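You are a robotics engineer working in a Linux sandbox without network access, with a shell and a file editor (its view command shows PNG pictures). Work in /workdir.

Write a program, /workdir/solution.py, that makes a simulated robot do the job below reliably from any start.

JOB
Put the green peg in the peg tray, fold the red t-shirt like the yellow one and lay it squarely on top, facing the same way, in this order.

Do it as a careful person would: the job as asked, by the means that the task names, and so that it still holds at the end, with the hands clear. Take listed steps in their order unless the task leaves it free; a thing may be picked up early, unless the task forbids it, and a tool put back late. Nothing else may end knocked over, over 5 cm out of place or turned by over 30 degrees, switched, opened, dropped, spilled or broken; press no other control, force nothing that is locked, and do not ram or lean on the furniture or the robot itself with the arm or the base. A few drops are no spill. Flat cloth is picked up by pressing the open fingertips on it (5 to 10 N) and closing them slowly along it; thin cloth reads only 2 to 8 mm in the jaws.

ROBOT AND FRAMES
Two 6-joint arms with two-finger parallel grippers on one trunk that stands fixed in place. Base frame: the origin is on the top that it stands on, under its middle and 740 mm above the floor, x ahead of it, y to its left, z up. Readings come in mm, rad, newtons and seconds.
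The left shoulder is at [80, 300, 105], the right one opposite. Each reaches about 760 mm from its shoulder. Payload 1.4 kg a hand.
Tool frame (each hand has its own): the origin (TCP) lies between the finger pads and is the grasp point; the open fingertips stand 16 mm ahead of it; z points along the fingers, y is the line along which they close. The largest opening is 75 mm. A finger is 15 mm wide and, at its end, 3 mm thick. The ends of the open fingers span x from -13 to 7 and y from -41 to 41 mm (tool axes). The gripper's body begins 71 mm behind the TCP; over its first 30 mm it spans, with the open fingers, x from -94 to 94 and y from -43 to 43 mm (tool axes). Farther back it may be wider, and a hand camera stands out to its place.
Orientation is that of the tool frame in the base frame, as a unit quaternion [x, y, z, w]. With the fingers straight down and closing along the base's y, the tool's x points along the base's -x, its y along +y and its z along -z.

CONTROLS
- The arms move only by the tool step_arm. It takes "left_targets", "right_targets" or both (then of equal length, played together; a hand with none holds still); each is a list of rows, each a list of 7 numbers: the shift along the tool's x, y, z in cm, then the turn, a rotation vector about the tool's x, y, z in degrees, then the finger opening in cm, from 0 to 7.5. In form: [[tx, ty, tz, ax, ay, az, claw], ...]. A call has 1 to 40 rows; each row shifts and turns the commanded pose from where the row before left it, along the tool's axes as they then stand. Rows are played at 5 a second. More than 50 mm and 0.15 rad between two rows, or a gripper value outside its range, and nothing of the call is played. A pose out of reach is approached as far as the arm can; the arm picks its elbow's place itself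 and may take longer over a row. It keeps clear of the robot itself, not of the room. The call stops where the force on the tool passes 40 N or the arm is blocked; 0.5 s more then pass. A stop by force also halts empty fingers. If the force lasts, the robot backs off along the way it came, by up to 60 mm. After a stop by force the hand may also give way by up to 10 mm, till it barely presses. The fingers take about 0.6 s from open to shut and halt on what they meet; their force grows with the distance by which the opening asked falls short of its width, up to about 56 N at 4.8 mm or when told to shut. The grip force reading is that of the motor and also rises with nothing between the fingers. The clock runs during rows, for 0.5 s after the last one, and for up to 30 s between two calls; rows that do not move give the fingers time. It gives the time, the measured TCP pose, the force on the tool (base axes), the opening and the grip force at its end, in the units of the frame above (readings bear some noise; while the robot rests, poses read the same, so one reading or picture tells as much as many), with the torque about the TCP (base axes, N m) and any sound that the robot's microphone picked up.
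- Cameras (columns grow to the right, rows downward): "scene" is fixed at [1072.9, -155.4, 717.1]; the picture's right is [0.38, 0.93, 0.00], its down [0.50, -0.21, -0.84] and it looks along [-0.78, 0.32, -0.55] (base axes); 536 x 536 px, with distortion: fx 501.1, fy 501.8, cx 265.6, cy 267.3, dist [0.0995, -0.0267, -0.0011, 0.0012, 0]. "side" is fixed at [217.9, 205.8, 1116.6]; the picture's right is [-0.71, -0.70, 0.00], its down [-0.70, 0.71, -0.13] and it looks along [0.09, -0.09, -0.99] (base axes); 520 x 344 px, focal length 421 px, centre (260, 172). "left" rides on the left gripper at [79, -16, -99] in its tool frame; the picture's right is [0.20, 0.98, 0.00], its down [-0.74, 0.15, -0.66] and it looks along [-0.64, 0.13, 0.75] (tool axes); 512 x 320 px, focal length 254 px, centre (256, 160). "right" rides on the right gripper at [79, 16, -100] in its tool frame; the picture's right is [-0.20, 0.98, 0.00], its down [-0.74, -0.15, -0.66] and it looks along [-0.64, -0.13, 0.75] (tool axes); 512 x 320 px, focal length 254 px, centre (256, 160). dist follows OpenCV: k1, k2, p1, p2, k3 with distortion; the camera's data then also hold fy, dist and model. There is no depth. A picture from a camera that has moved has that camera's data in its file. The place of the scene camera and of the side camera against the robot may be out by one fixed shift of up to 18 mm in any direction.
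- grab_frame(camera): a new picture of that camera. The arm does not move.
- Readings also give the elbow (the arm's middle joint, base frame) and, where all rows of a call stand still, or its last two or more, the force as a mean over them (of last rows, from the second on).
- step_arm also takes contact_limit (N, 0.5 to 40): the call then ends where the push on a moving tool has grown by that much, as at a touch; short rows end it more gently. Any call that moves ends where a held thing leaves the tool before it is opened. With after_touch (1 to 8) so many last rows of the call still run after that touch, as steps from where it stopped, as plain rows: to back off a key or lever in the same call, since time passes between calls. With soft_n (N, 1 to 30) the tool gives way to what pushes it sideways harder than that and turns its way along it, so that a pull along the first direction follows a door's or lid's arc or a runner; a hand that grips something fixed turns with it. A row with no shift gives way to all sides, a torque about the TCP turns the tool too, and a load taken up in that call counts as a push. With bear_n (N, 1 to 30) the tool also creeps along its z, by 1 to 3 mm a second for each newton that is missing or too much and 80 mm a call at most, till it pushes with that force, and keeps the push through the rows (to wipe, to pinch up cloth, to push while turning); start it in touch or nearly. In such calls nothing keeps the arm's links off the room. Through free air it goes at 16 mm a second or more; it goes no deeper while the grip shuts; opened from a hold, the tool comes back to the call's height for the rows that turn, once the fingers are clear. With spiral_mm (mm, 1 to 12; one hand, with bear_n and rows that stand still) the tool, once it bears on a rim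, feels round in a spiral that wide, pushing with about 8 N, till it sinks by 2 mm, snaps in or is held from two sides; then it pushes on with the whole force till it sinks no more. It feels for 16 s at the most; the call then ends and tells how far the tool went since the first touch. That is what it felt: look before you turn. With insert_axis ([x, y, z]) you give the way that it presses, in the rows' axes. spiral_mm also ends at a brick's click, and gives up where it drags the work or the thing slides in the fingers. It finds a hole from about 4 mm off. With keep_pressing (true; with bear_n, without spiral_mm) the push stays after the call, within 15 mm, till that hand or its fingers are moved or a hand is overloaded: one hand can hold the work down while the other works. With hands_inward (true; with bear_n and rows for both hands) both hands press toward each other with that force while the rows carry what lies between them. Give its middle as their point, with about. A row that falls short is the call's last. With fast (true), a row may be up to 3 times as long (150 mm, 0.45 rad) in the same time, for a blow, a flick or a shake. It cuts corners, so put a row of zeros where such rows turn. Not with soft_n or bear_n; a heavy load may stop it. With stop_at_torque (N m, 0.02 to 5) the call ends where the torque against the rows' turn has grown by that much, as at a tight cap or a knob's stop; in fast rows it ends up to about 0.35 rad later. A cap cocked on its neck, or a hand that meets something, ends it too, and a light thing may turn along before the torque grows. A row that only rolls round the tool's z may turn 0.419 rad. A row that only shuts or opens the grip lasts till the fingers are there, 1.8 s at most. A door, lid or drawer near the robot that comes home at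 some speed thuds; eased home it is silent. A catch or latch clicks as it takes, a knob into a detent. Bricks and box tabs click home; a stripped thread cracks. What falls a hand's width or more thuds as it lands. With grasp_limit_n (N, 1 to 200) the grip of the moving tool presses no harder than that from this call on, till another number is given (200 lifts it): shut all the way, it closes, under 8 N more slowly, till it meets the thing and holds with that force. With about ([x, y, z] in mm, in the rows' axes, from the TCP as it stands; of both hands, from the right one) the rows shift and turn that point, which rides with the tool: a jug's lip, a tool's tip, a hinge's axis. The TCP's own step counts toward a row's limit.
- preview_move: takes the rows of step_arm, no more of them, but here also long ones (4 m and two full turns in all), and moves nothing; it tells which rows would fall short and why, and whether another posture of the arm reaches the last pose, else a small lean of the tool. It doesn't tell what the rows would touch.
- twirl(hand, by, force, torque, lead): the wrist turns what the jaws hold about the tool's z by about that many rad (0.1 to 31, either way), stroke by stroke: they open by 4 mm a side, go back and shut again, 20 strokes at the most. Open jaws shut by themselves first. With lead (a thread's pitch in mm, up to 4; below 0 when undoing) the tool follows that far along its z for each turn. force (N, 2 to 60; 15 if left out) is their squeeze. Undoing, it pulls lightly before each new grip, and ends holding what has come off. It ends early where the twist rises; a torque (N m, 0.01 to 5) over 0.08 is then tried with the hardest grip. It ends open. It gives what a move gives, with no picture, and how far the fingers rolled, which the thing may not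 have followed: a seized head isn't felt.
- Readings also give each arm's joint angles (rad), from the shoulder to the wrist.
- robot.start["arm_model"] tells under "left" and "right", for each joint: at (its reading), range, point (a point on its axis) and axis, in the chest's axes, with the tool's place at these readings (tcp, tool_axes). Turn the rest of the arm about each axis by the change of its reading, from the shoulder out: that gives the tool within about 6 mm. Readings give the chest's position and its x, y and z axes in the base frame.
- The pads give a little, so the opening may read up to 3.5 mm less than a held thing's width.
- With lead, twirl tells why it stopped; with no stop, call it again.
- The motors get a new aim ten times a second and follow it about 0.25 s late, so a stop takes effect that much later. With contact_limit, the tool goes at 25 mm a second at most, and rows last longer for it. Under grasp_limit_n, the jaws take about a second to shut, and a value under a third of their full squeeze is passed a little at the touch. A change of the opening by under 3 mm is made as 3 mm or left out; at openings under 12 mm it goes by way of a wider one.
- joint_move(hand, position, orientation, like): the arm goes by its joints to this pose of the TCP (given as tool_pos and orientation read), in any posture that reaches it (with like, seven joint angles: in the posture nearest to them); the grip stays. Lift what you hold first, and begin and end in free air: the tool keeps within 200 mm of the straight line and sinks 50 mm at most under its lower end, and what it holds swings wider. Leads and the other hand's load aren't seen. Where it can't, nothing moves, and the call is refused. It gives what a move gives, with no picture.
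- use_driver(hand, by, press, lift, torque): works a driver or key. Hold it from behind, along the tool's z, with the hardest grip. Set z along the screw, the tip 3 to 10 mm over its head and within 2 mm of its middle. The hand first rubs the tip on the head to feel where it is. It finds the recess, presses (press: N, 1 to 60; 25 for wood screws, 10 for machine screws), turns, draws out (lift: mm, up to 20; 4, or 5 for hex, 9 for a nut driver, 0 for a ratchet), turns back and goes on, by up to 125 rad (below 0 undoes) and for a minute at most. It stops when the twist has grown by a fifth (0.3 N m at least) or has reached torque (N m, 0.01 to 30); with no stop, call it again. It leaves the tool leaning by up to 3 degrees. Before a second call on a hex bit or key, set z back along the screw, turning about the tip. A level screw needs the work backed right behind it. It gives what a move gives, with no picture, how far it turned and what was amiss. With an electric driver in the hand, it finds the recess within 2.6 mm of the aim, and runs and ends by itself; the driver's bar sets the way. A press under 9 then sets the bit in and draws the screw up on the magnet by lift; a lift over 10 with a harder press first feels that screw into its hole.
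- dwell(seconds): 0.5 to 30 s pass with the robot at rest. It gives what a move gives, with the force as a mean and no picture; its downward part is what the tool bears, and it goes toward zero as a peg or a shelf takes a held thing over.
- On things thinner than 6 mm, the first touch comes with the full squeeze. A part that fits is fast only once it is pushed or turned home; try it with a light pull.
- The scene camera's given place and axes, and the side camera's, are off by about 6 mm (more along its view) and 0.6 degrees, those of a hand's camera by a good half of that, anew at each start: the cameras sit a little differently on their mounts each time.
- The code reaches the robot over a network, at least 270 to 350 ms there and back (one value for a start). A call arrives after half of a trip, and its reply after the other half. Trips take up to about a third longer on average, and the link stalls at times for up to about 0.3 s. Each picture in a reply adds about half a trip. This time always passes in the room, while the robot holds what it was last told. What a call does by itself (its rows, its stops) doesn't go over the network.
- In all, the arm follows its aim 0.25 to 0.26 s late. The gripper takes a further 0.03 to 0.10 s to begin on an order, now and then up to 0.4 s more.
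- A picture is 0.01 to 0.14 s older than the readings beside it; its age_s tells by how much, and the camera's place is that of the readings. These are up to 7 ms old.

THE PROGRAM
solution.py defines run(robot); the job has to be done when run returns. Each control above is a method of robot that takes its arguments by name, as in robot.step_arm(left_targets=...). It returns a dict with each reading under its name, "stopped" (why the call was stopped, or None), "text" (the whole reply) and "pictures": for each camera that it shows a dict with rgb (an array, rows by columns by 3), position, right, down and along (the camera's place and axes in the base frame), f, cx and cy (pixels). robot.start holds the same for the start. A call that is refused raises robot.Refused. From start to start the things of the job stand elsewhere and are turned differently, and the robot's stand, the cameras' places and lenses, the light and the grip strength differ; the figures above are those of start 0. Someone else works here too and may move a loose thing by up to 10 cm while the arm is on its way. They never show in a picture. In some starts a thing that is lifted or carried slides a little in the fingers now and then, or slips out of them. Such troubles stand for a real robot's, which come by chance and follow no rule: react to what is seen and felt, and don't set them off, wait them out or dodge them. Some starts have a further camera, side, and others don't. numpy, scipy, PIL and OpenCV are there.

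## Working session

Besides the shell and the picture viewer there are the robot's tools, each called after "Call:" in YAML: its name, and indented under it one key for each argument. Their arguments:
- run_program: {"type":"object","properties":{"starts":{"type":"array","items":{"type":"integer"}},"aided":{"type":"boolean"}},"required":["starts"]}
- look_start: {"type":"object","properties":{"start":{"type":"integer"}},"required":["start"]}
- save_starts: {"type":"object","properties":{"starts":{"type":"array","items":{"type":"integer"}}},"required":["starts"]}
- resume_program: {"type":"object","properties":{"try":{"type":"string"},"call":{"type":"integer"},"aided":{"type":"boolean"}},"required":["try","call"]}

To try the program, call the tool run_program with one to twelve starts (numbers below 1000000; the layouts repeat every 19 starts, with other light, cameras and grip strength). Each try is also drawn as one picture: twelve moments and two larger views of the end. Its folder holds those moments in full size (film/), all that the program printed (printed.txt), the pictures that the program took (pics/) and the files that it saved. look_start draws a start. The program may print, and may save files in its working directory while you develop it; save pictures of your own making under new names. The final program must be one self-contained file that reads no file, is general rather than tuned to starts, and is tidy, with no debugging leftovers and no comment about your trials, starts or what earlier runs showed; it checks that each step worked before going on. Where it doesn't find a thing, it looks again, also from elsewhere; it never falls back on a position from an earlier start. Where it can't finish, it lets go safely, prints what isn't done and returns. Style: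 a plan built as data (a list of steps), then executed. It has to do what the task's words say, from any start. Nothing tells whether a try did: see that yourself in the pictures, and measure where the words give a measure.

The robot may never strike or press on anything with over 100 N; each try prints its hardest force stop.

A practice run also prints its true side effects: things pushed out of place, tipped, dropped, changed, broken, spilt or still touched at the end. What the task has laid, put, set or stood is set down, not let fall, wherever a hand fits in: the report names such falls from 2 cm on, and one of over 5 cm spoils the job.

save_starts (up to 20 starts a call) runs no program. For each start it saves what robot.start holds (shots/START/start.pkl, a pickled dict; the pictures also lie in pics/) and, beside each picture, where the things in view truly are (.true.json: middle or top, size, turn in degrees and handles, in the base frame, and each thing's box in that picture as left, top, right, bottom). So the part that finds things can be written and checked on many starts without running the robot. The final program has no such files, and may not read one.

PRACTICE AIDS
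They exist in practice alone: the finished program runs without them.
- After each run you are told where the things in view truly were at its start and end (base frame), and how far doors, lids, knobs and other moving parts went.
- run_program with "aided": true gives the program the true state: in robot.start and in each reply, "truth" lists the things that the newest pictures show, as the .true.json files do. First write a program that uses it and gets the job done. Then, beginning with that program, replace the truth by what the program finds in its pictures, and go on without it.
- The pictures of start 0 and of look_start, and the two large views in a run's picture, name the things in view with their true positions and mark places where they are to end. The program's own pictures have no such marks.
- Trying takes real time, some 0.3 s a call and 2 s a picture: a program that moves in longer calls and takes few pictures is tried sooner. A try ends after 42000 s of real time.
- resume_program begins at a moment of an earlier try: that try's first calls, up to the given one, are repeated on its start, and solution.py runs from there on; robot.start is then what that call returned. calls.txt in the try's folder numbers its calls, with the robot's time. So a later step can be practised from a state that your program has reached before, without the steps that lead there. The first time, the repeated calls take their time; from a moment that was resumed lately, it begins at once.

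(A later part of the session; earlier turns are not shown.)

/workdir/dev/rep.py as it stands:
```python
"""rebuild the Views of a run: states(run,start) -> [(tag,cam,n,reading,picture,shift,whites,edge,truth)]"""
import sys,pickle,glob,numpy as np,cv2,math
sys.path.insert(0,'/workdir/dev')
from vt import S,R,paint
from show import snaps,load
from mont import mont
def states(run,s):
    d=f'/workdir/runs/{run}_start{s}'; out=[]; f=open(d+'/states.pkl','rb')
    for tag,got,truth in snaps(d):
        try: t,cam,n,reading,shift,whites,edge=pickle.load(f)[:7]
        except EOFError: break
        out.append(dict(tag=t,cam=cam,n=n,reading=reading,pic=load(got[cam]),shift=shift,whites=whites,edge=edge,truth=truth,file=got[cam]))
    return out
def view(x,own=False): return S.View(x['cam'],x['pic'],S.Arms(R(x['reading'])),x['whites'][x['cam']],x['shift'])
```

View /workdir/dev/o.png

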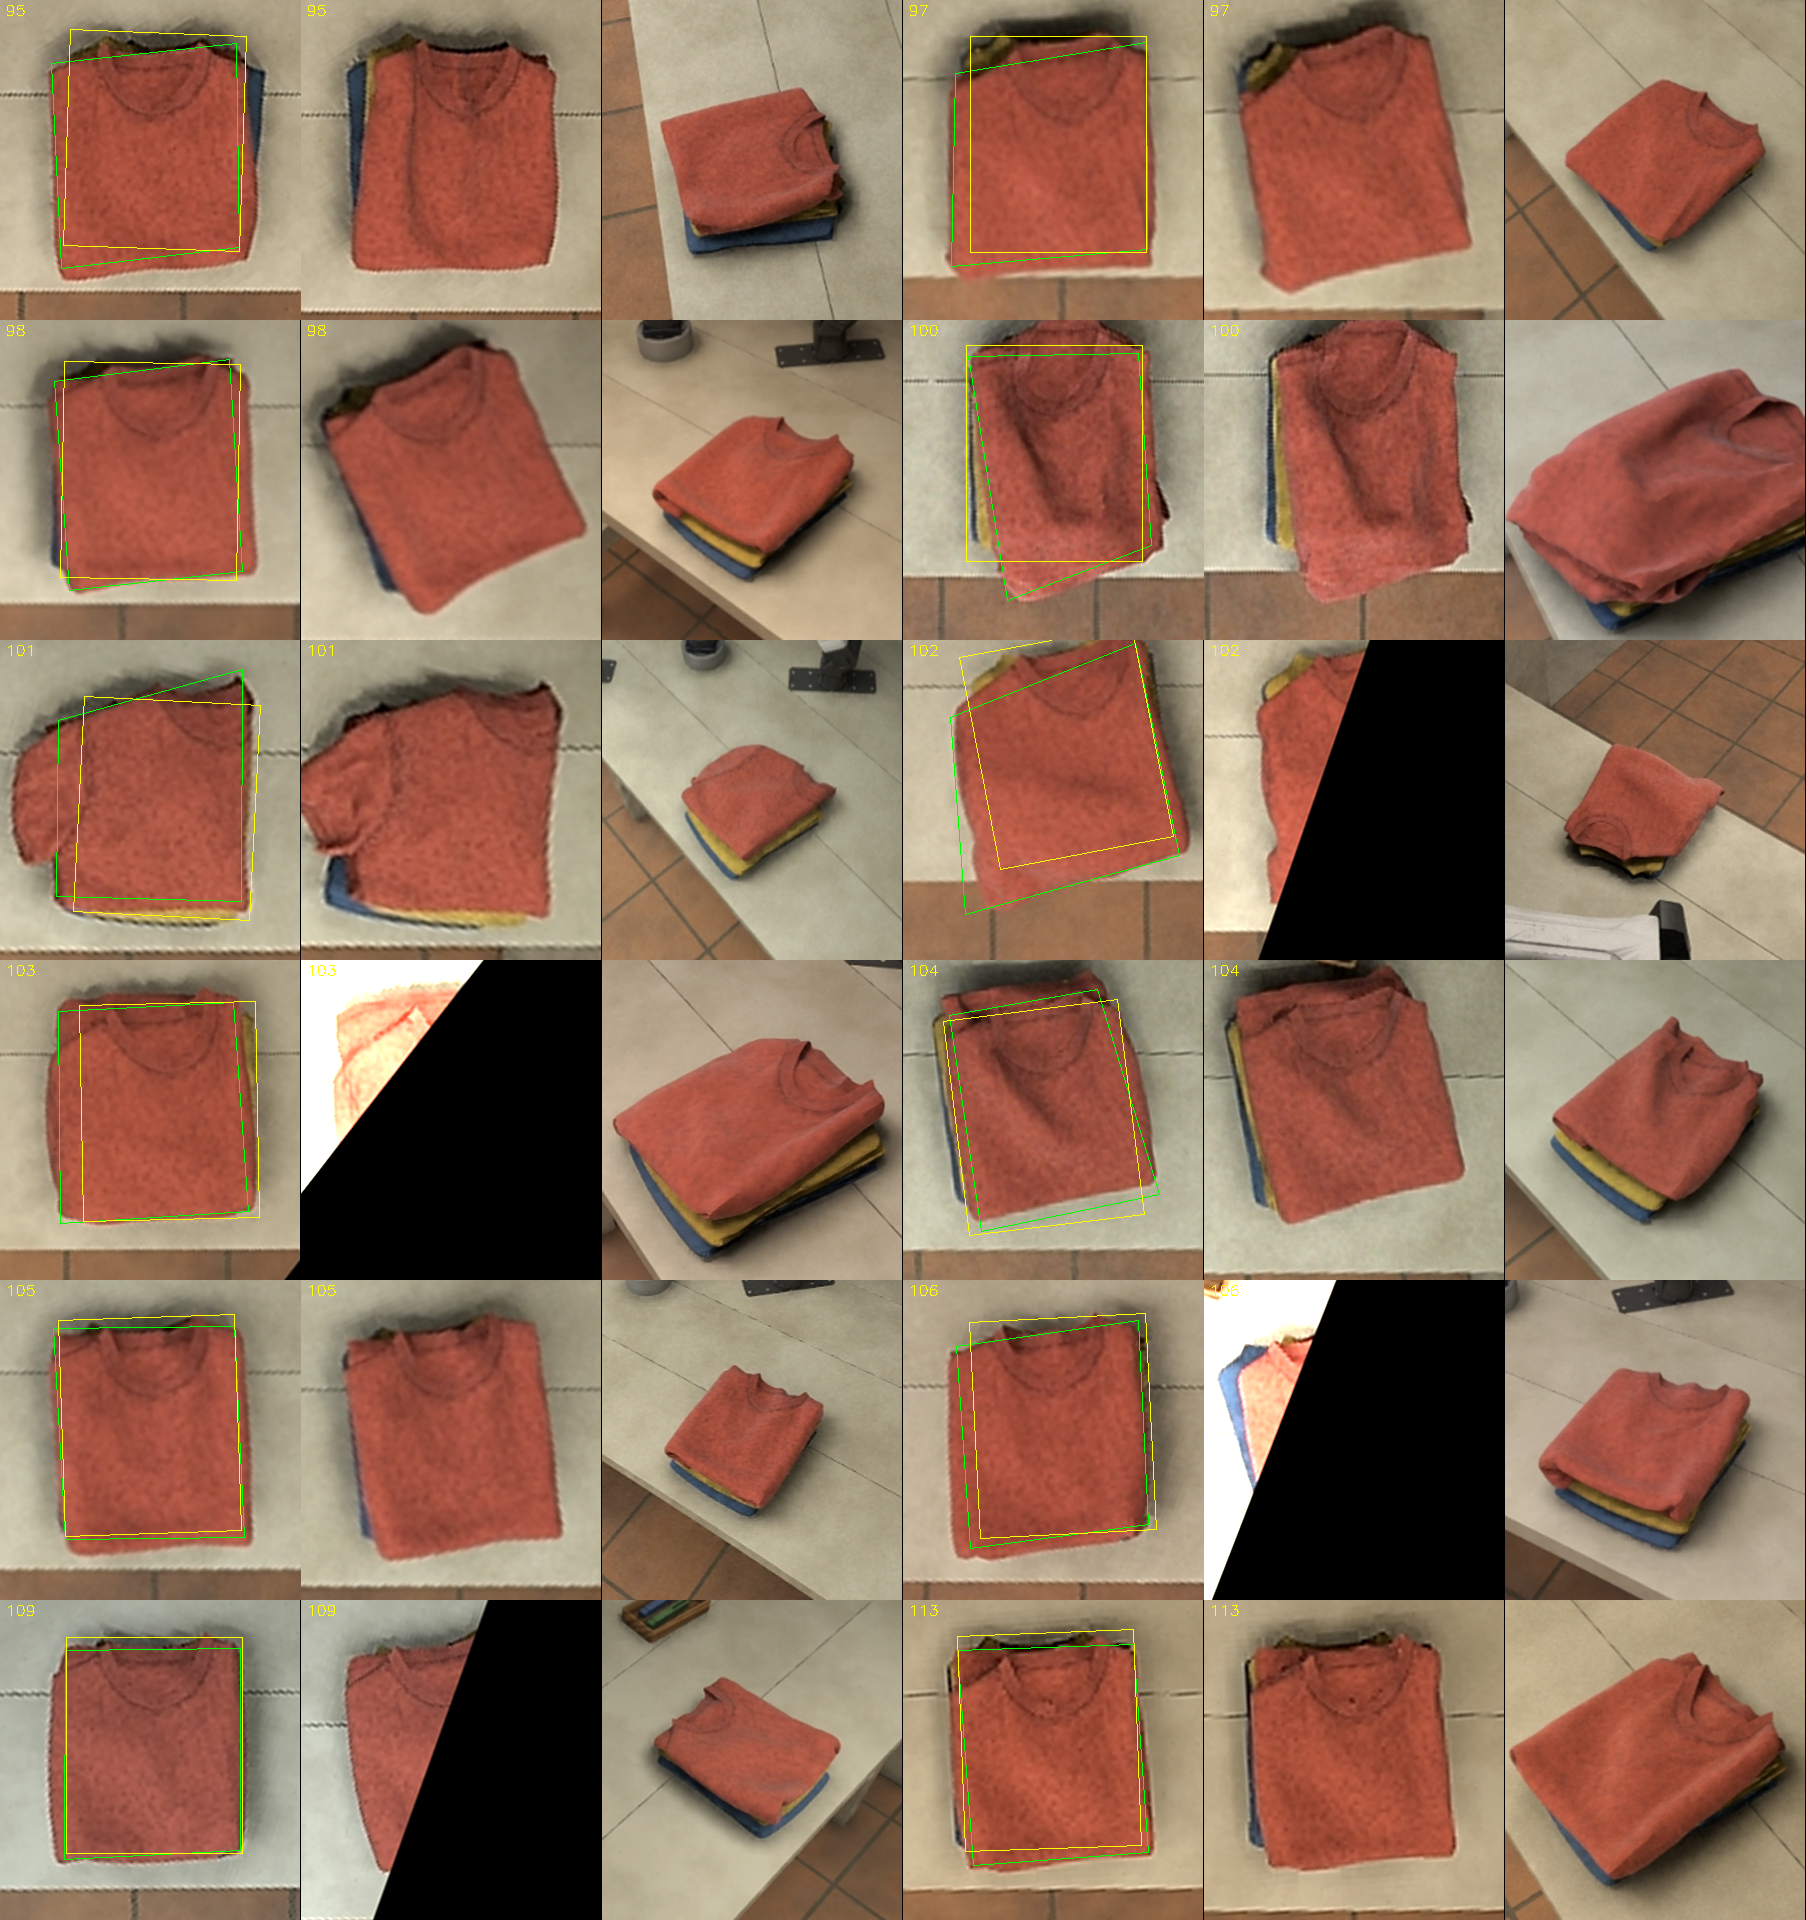

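```bash
cd /workdir; grep -n -B14 -A6 "SETBACK act" runs/020_start105/log.txt | cut -c1-330; grep -n -B12 -A2 "SETBACK act a pose" runs/018_start84/log.txt | cut -c1-330 | head -40
```

```text
12-     left at [ -10.7 -280.4   75.1] err [-4.  -6.9  9.1] jerr [-0.3 -0.9 -0.1 -1.6  0.7  0.4] tilt 25 open 72.1 F [-2.4  5.6 -1. ]
13-   again ['green'] (array([  2., -20.,   0.]), 0)
14-[13.1s real 28] put_peg rows 4  
15-     left at [ -23.5 -304.5   41.9] err [-5.5 -6.5  7.9] jerr [ 0.  -0.4 -0.4 -1.5 -0.6 -0.4] tilt 28 open 52.1 F [-3.2  6.5  0.4]
16-[14.8s real 31] put_peg rows 4  
17-     left at [ -13.  -294.5   21.2] err [ 5.   3.5 -2.8] jerr [-0.   0.3 -0.3  1.4  0.9  0.4] tilt 23 open 52.1 F [-1.1  2.5  0. ]
18-   again ['green'] (array([-50.,  24.,   0.]), -6)
19-[17.5s real 36] put_peg rows 7  
20-     left at [ -67.6 -271.    23.9] err [  0.4   3.  -10.1] jerr [-0.1  0.7  0.7 -0.4 -0.1 -0.3] tilt 36 open 52.1 F [ 3.  -8.6  0.9]
21-[18.5s real 38] put_peg rows 1  
22-     left at [ -70.  -272.7   20.9] err [-2.   1.3 -3.1] jerr [-0.1  0.2  0.4 -0.6 -0.6 -0.2] tilt 37 open 52.1 F [ 3.5 -7.7 -0.3]
23-   again ['green'] (array([-50.,  -8.,   0.]), 12)
24-[20.6s real 42] put_peg rows 4  ["left hand out of reach, approached as far as the arm can: row 4 (row 4: the arm would meet the robot's body; short by 6.0 mm and 0.105 rad)"]
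25-     left at [-106.  -280.3   29.7] err [12.   1.7 -4.3] jerr [-0.5 -3.2  4.3 -0.6  6.2 -2.4] tilt 52 open 52.1 F [-4.4  9.1 -1.3]
26:   SETBACK act a pose was out of reach
27-[21.7s real 44] put_peg rows 6  ["left hand out of reach, approached as far as the arm can: row 1 (row 1: the arm would meet the robot's body; short by 6.0 mm and 0.017 rad)"]
28-     left at [-107.5 -278.7   31.6] err [ -1.5   1.6 -83.4] jerr [-0.9  3.7  9.8 -8.9  2.2  3.4] tilt 53 open 47.9 F [-3.6  6.7 -0.7]
29-     right at [-141.9 -541.1  249. ] err [-0.2  0.1 -0.1] jerr [-0.1 -0.   0.1 -0.   0.1 -0.2] tilt 47 open 63.0 F [1.2 1.  0.3]
30-[23.3s real 47] put_peg rows 6  ['left hand out of reach, approached as far as the arm can: row 4 (row 4: the arm would meet the other arm; short by 4.0 mm and 0.0 rad)']
31-     left at [-109.4 -281.2   44.4] err [ -2.   -2.5 -70.6] jerr [ 0.4  4.4  7.6 -8.1 -2.5  5. ] tilt 54 open 39.9 F [-0.3  0.5 -2.3]
32-     right at [-142.  -539.9  248. ] err [-0.1  1.2 -1. ] jerr [-0.   0.1 -0.1  0.4  0.  -0.1] tilt 47 open 39.9 F [ 0.7  1.4 -2.3]
101-   miss left [360.6  -3.3   2. ] -> [-1.7 -1.9  0. ]
102-   pinch {'right': (array([105.7, -51.2,   3. ]), -170), 'left': (array([360.6,  -3.3,   2. ]), -80)} misses {'left': array([-1.7, -1.9,  0. ]), 'right': array([-4. , 23.9,  0. ])}
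103-[106.4s real 1547] spread rows 2  
104-     right at [100.8 -29.6  31.5] err [-0.9 -2.3 -1.5] jerr [ 0.1  0.3 -0.1  0.5 -0.5  0.1] tilt 11 open 45.6 F [0.2 5.1 1.6]
105-     left at [362.4  -4.5  33.6] err [3.6 0.7 1.6] jerr [ 0.1 -0.3  0.  -0.1  1.  -0.3] tilt 1 open 45.6 F [3.3 0.  1.3]
106-[107.7s real 1575] spread rows 2  
107-     right at [102.3 -26.1  23.2] err [0.7 1.2 0.2] jerr [-0.1 -0.1  0.2 -0.5  0.4  0.2] tilt 12 open 45.6 F [-0.4 -0.6  0.7]
108-     left at [356.6  -5.9  20.9] err [-2.2 -0.7 -1.1] jerr [ 0.1 -0.2  0.3 -0.3 -0.9  0.2] tilt 1 open 45.6 F [0.5 0.4 2. ]
109-[109.4s real 1628] spread rows 9  ["right hand out of reach, approached as far as the arm can: row 4 (row 4: the arm would meet the robot's body; short by 4.0 mm and 0.017 rad)"]
110-     right at [101.8 -27.5   9.1] err [-15.9   0.7  22.4] jerr [ 1.9 -6.6  4.1 -0.4 -0.6  1.9] tilt 11 open 45.4 F [-0.1  0.2  8.6]
111-     left at [359.8  -3.8   4.7] err [ 7.  -4.5 13.8] jerr [-0.1 -1.5 -2.   1.9  1.6 -0.8] tilt 0 open 45.6 F [-0.2  0.8  7. ]
112-   pinched [45.4, 45.6]
113:   SETBACK act a pose was out of reach
114-[111.7s real 1701] spread rows 7  
115-     left at [359.2  -1.1 105.7] err [-0.7  2.7 -9.3] jerr [ 0.5  0.8  1.4 -0.8 -0.5  0.2] tilt 2 open 40.0 F [-1.  -1.2 -1.6]
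--
127-   miss left [365.2  -0.7   2. ] -> [-4.  0.  0.]
128-   pinch {'right': (array([103.2, -59.5,   3. ]), -168), 'left': (array([365.2,  -0.7,   2. ]), -78)} misses {'left': array([-4.,  0.,  0.]), 'right': array([-2. , 27.8,  0. ])}
129-[127.5s real 1794] spread rows 1  
130-     right at [ 93.5 -39.8  14.8] err [ -7.7  -8.  -18.2] jerr [ 0.5  1.7  2.1 -0.7 -1.3 -0.2] tilt 11 open 46.2 F [1.2 5.  0.9]
131-     left at [361.2   4.3  27.1] err [-0.1  5.  -4.9] jerr [ 0.6  0.6  0.7 -0.2 -0.1 -0.1] tilt 1 open 45.9 F [ 4.1 -0.8  0.5]
132-[128.8s real 1833] spread rows 2  
133-     right at [ 98.1 -33.7  14. ] err [-3.1 -2.  -9. ] jerr [-0.   1.1  0.7 -0.4  0.2 -0. ] tilt 13 open 45.9 F [-0.4  3.   1. ]
134-     left at [363.2   3.8  18. ] err [ 2.   4.5 -4. ] jerr [ 0.6  0.5  0.7 -0.5  0.4 -0.6] tilt 1 open 45.9 F [0.3 0.8 2.6]
135-[130.8s real 1889] spread rows 11  ["right hand out of reach, approached as far as the arm can: row 5 (row 5: the arm would meet the robot's body; short by 8.0 mm and 0.017 rad)"]
136-     right at [ 99.6 -34.3   9.4] err [-17.2  -1.7  22.7] jerr [ 1.7 -7.   4.3 -0.1 -0.5  1.8] tilt 13 open 45.6 F [-1.3  2.1 14.3]
137-     left at [357.1   1.6   4.4] err [ 1.9 -3.3 13.4] jerr [ 0.1 -1.8 -2.   2.7  0.1 -0.4] tilt 1 open 45.6 F [-1.8  2.6 10.2]
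138-   pinched [45.6, 45.6]
139:   SETBACK act a pose was out of reach
140-[133.1s real 1943] spread rows 7  
141-     left at [354.7   3.5 102.9] err [ -2.4   1.9 -12.1] jerr [ 0.6 -0.1  2.7 -1.8 -1.1  1.5] tilt 2 open 39.7 F [-0.6 -0.3 -2.1]
--
153-   miss left [364.8  -3.7   2. ] -> [-4.  0.  0.]
154-   pinch {'right': (array([103.6, -57.4,   3. ]), -169), 'left': (array([364.8,  -3.7,   2. ]), -79)} misses {'left': array([-4.,  0.,  0.]), 'right': array([-4. , 26.1,  0. ])}
155-[149.4s real 2025] spread rows 2  
156-     right at [ 95.9 -41.   14.5] err [ -3.7  -9.7 -18.5] jerr [-0.5  2.1  1.6 -0.7 -0.8  0.2] tilt 12 open 45.6 F [0.6 4.6 1.3]
157-     left at [361.3  -6.9  28.6] err [ 0.5 -3.3 -3.4] jerr [ 0.5  0.1  0.7 -1.5 -0.7  1.2] tilt 1 open 45.6 F [0.8 1.  1.9]
158-[150.5s real 2043] spread rows 1  
159-     right at [ 97.6 -33.7  14.5] err [-2.  -2.4 -8.5] jerr [-0.1  1.4  0.2 -0.  -0.   0.3] tilt 13 open 45.6 F [1.2 5.  0.5]
160-     left at [361.6  -2.9  17.5] err [ 0.8  0.8 -4.5] jerr [ 0.7  0.2  0.8 -1.  -0.4  1.1] tilt 0 open 45.6 F [-0.2 -0.6  1.6]
```

```bash
cd /workdir; python3 dev/seq.py 018 78,84,90,93 spread side res=2.4 u0=-40 u1=580 v0=-420 v1=80 cols=6
```

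```text
(no output)
```

View /workdir/dev/o.png

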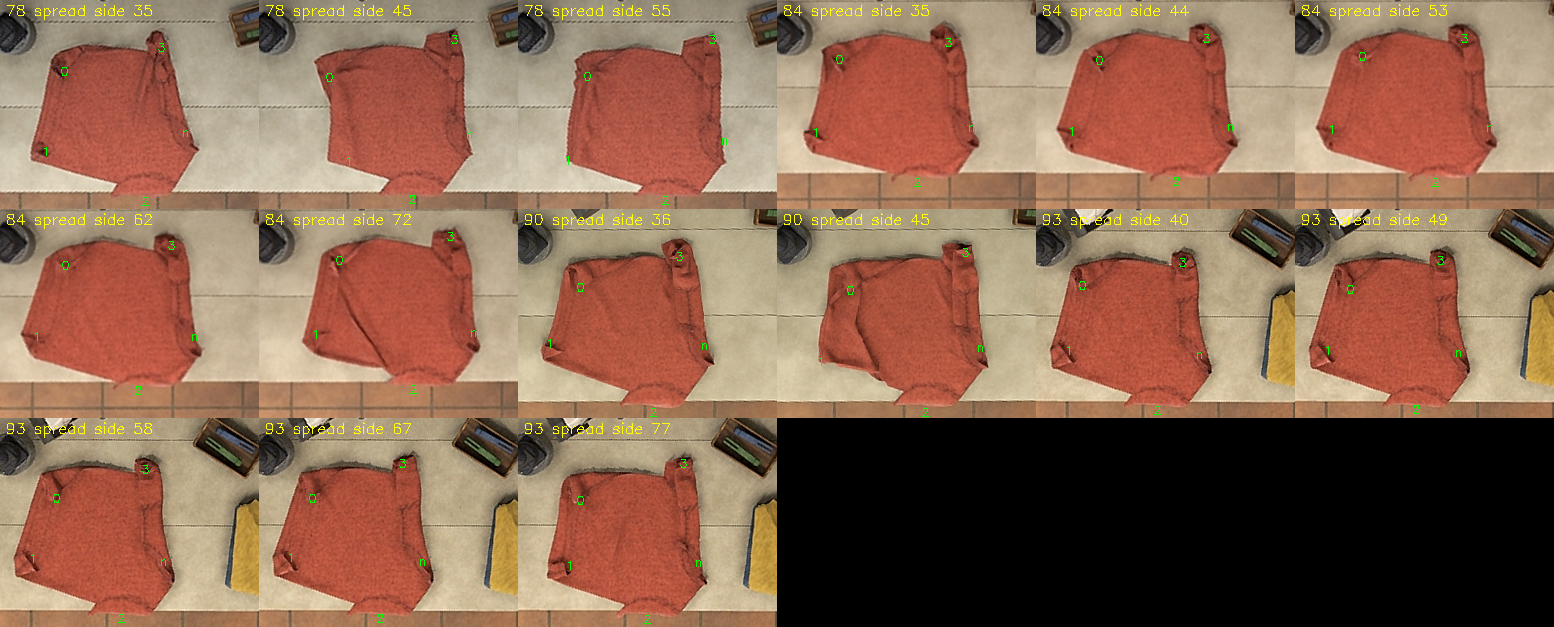

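```bash
cd /workdir; sed -n 1,62p runs/020_start105/log.txt | cut -c1-200 | grep -v "^     right"; python3 dev/seq.py 020 105 put_peg res=1.2 u0=-220 u1=180 v0=-420 v1=-60 cols=4 z=12
```

```text
VARIANT 10 {'bspan': 290, 'twice': 0, 'length': 219, 'line': 78, 'apex': 151, 'high': 168, 'skew': 8, 'end': 68, 'taut': 8, 'inset': 10, 'gap': 1, 'lean': 0.22, 'force': 14, 'drift': 16} ['side', 'sce
[3.3s real 7] put_peg rows 12  
     left at [476.1 311.9 239.1] err [-1.4  5.5  6.1] jerr [-0.2 -1.2  0.5 -1.5  1.9  0.4] tilt 48 open 74.9 F [2.4 1.6 3.3]
   truth [[342, -134, 1], [291, -178, 1], [260, -206, 5], [398, -74, 1]] neck [226, -175, 1] open 0.24 top 73.0
   box ('brown', 'blue', 'green') Box(centre=array([698.,  32.,  30.]), angle=np.float64(0.28712808042613425), size=(159.4355926513672, 86.88116455078125))
   pile [ 570. -210.   39.] 95 true []
   done? put_peg False
== put_peg call 2
   box ['green'] Box(centre=array([ -20., -278.,   12.]), angle=np.float64(0.32257472124557535), size=(99.4247817993164, 18.144365310668945))
[11.0s real 22] put_peg rows 31  
     left at [ -10.7 -280.4   75.1] err [-4.  -6.9  9.1] jerr [-0.3 -0.9 -0.1 -1.6  0.7  0.4] tilt 25 open 72.1 F [-2.4  5.6 -1. ]
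   again ['green'] (array([  2., -20.,   0.]), 0)
[13.1s real 28] put_peg rows 4  
     left at [ -23.5 -304.5   41.9] err [-5.5 -6.5  7.9] jerr [ 0.  -0.4 -0.4 -1.5 -0.6 -0.4] tilt 28 open 52.1 F [-3.2  6.5  0.4]
[14.8s real 31] put_peg rows 4  
     left at [ -13.  -294.5   21.2] err [ 5.   3.5 -2.8] jerr [-0.   0.3 -0.3  1.4  0.9  0.4] tilt 23 open 52.1 F [-1.1  2.5  0. ]
   again ['green'] (array([-50.,  24.,   0.]), -6)
[17.5s real 36] put_peg rows 7  
     left at [ -67.6 -271.    23.9] err [  0.4   3.  -10.1] jerr [-0.1  0.7  0.7 -0.4 -0.1 -0.3] tilt 36 open 52.1 F [ 3.  -8.6  0.9]
[18.5s real 38] put_peg rows 1  
     left at [ -70.  -272.7   20.9] err [-2.   1.3 -3.1] jerr [-0.1  0.2  0.4 -0.6 -0.6 -0.2] tilt 37 open 52.1 F [ 3.5 -7.7 -0.3]
   again ['green'] (array([-50.,  -8.,   0.]), 12)
[20.6s real 42] put_peg rows 4  ["left hand out of reach, approached as far as the arm can: row 4 (row 4: the arm would meet the robot's body; short by 6.0 mm and 0.105 rad)"]
     left at [-106.  -280.3   29.7] err [12.   1.7 -4.3] jerr [-0.5 -3.2  4.3 -0.6  6.2 -2.4] tilt 52 open 52.1 F [-4.4  9.1 -1.3]
   SETBACK act a pose was out of reach
[21.7s real 44] put_peg rows 6  ["left hand out of reach, approached as far as the arm can: row 1 (row 1: the arm would meet the robot's body; short by 6.0 mm and 0.017 rad)"]
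     left at [-107.5 -278.7   31.6] err [ -1.5   1.6 -83.4] jerr [-0.9  3.7  9.8 -8.9  2.2  3.4] tilt 53 open 47.9 F [-3.6  6.7 -0.7]
[23.3s real 47] put_peg rows 6  ['left hand out of reach, approached as far as the arm can: row 4 (row 4: the arm would meet the other arm; short by 4.0 mm and 0.0 rad)']
     left at [-109.4 -281.2   44.4] err [ -2.   -2.5 -70.6] jerr [ 0.4  4.4  7.6 -8.1 -2.5  5. ] tilt 54 open 39.9 F [-0.3  0.5 -2.3]
[24.9s real 50] put_peg rows 6  ['left hand out of reach, approached as far as the arm can: row 4 (row 4: the arm would meet the other arm; short by 28.0 mm and 0.035 rad)']
     left at [-108.3 -278.7   45.2] err [  1.2   2.4 -69.8] jerr [-0.8  3.   7.6 -5.9  2.7  2.5] tilt 54 open 39.9 F [ 0.6 -2.1 -2. ]
[27.1s real 54] put_peg rows 6  
     left at [-104.7 -279.5  139.8] err [ 3.6 -0.8 24.8] jerr [ 0.6 -1.2 -2.6  2.  -0.7 -1.1] tilt 59 open 39.9 F [ 1.6 -4.4 -0.2]
[33.9s real 65] put_peg rows 30  
     left at [471.6 305.4 228.4] err [-5.8 -0.9 -4.5] jerr [ 0.5 -1.7  1.9 -0.4  0.  -0.1] tilt 46 open 39.9 F [-0.8  0.8  2.3]
   truth [[342, -134, 1], [291, -178, 1], [260, -206, 5], [398, -74, 1]] neck [226, -175, 1] open 0.24 top 73.0
   box ('brown', 'blue', 'green') Box(centre=array([698.,  32.,  30.]), angle=np.float64(0.3320045751913823), size=(159.19021606445312, 86.5999526977539))
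   pile [ 570. -210.   39.] 95 true []
   done? put_peg False
== put_peg call 17
   box ['green'] Box(centre=array([ -28., -268.,   12.]), angle=np.float64(0.1451045124561098), size=(97.94464111328125, 19.12537384033203))
[41.7s real 82] put_peg rows 31  
     left at [ -15.8 -271.7   65.6] err [-1.6 -5.7 -0.4] jerr [-0.3 -0.3  0.8 -1.9  1.2  0.3] tilt 25 open 68.6 F [-0.7  0.3  1.7]
   again ['green'] (array([  4., -18.,   0.]), 0)
[43.6s real 87] put_peg rows 3  
     left at [ -26.8 -289.4   32.6] err [-2.8 -3.4 -1.4] jerr [-0.1  0.6 -0.6 -0.7 -0.1 -0.1] tilt 27 open 51.4 F [-2.6  7.2 -1.9]
[45.0s real 90] put_peg rows 3  
     left at [ -22.8 -286.9   25.9] err [ 1.2 -0.9  1.9] jerr [-0.   0.1 -0.7  0.5  0.6 -0.2] tilt 25 open 51.4 F [-1.4  2.6  1.3]
   again ['green'] (array([4., 2., 0.]), -2)
[49.4s real 100] put_peg rows 4  
     left at [ -21.7 -286.2    9.2] err [ 2.3 -0.2  5.2] jerr [ 0.1 -0.5 -0.3  0.7  0.3 -0. ] tilt 23 open 15.4 F [-2.9  9.9  2.4]
[56.4s real 124] put_peg rows 31  
     left at [694.4 -43.3 107.1] err [-3.5 -2.5  2.1] jerr [ 0.1 -1.2  1.5 -0.6 -1.3 -0.6] tilt 22 open 15.4 F [-4.9 -2.  -1.1]
   again ('brown', 'blue') (array([4., 0., 0.]), -2)
[58.4s real 131] put_peg rows 3  
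     left at [721.1  11.8  69.2] err [ 1.5 -2.7 -0.8] jerr [ 0.1 -0.9  1.8 -1.8 -0.8 -1.2] tilt 16 open 15.4 F [-5.2 -1.8 -1.1]
```

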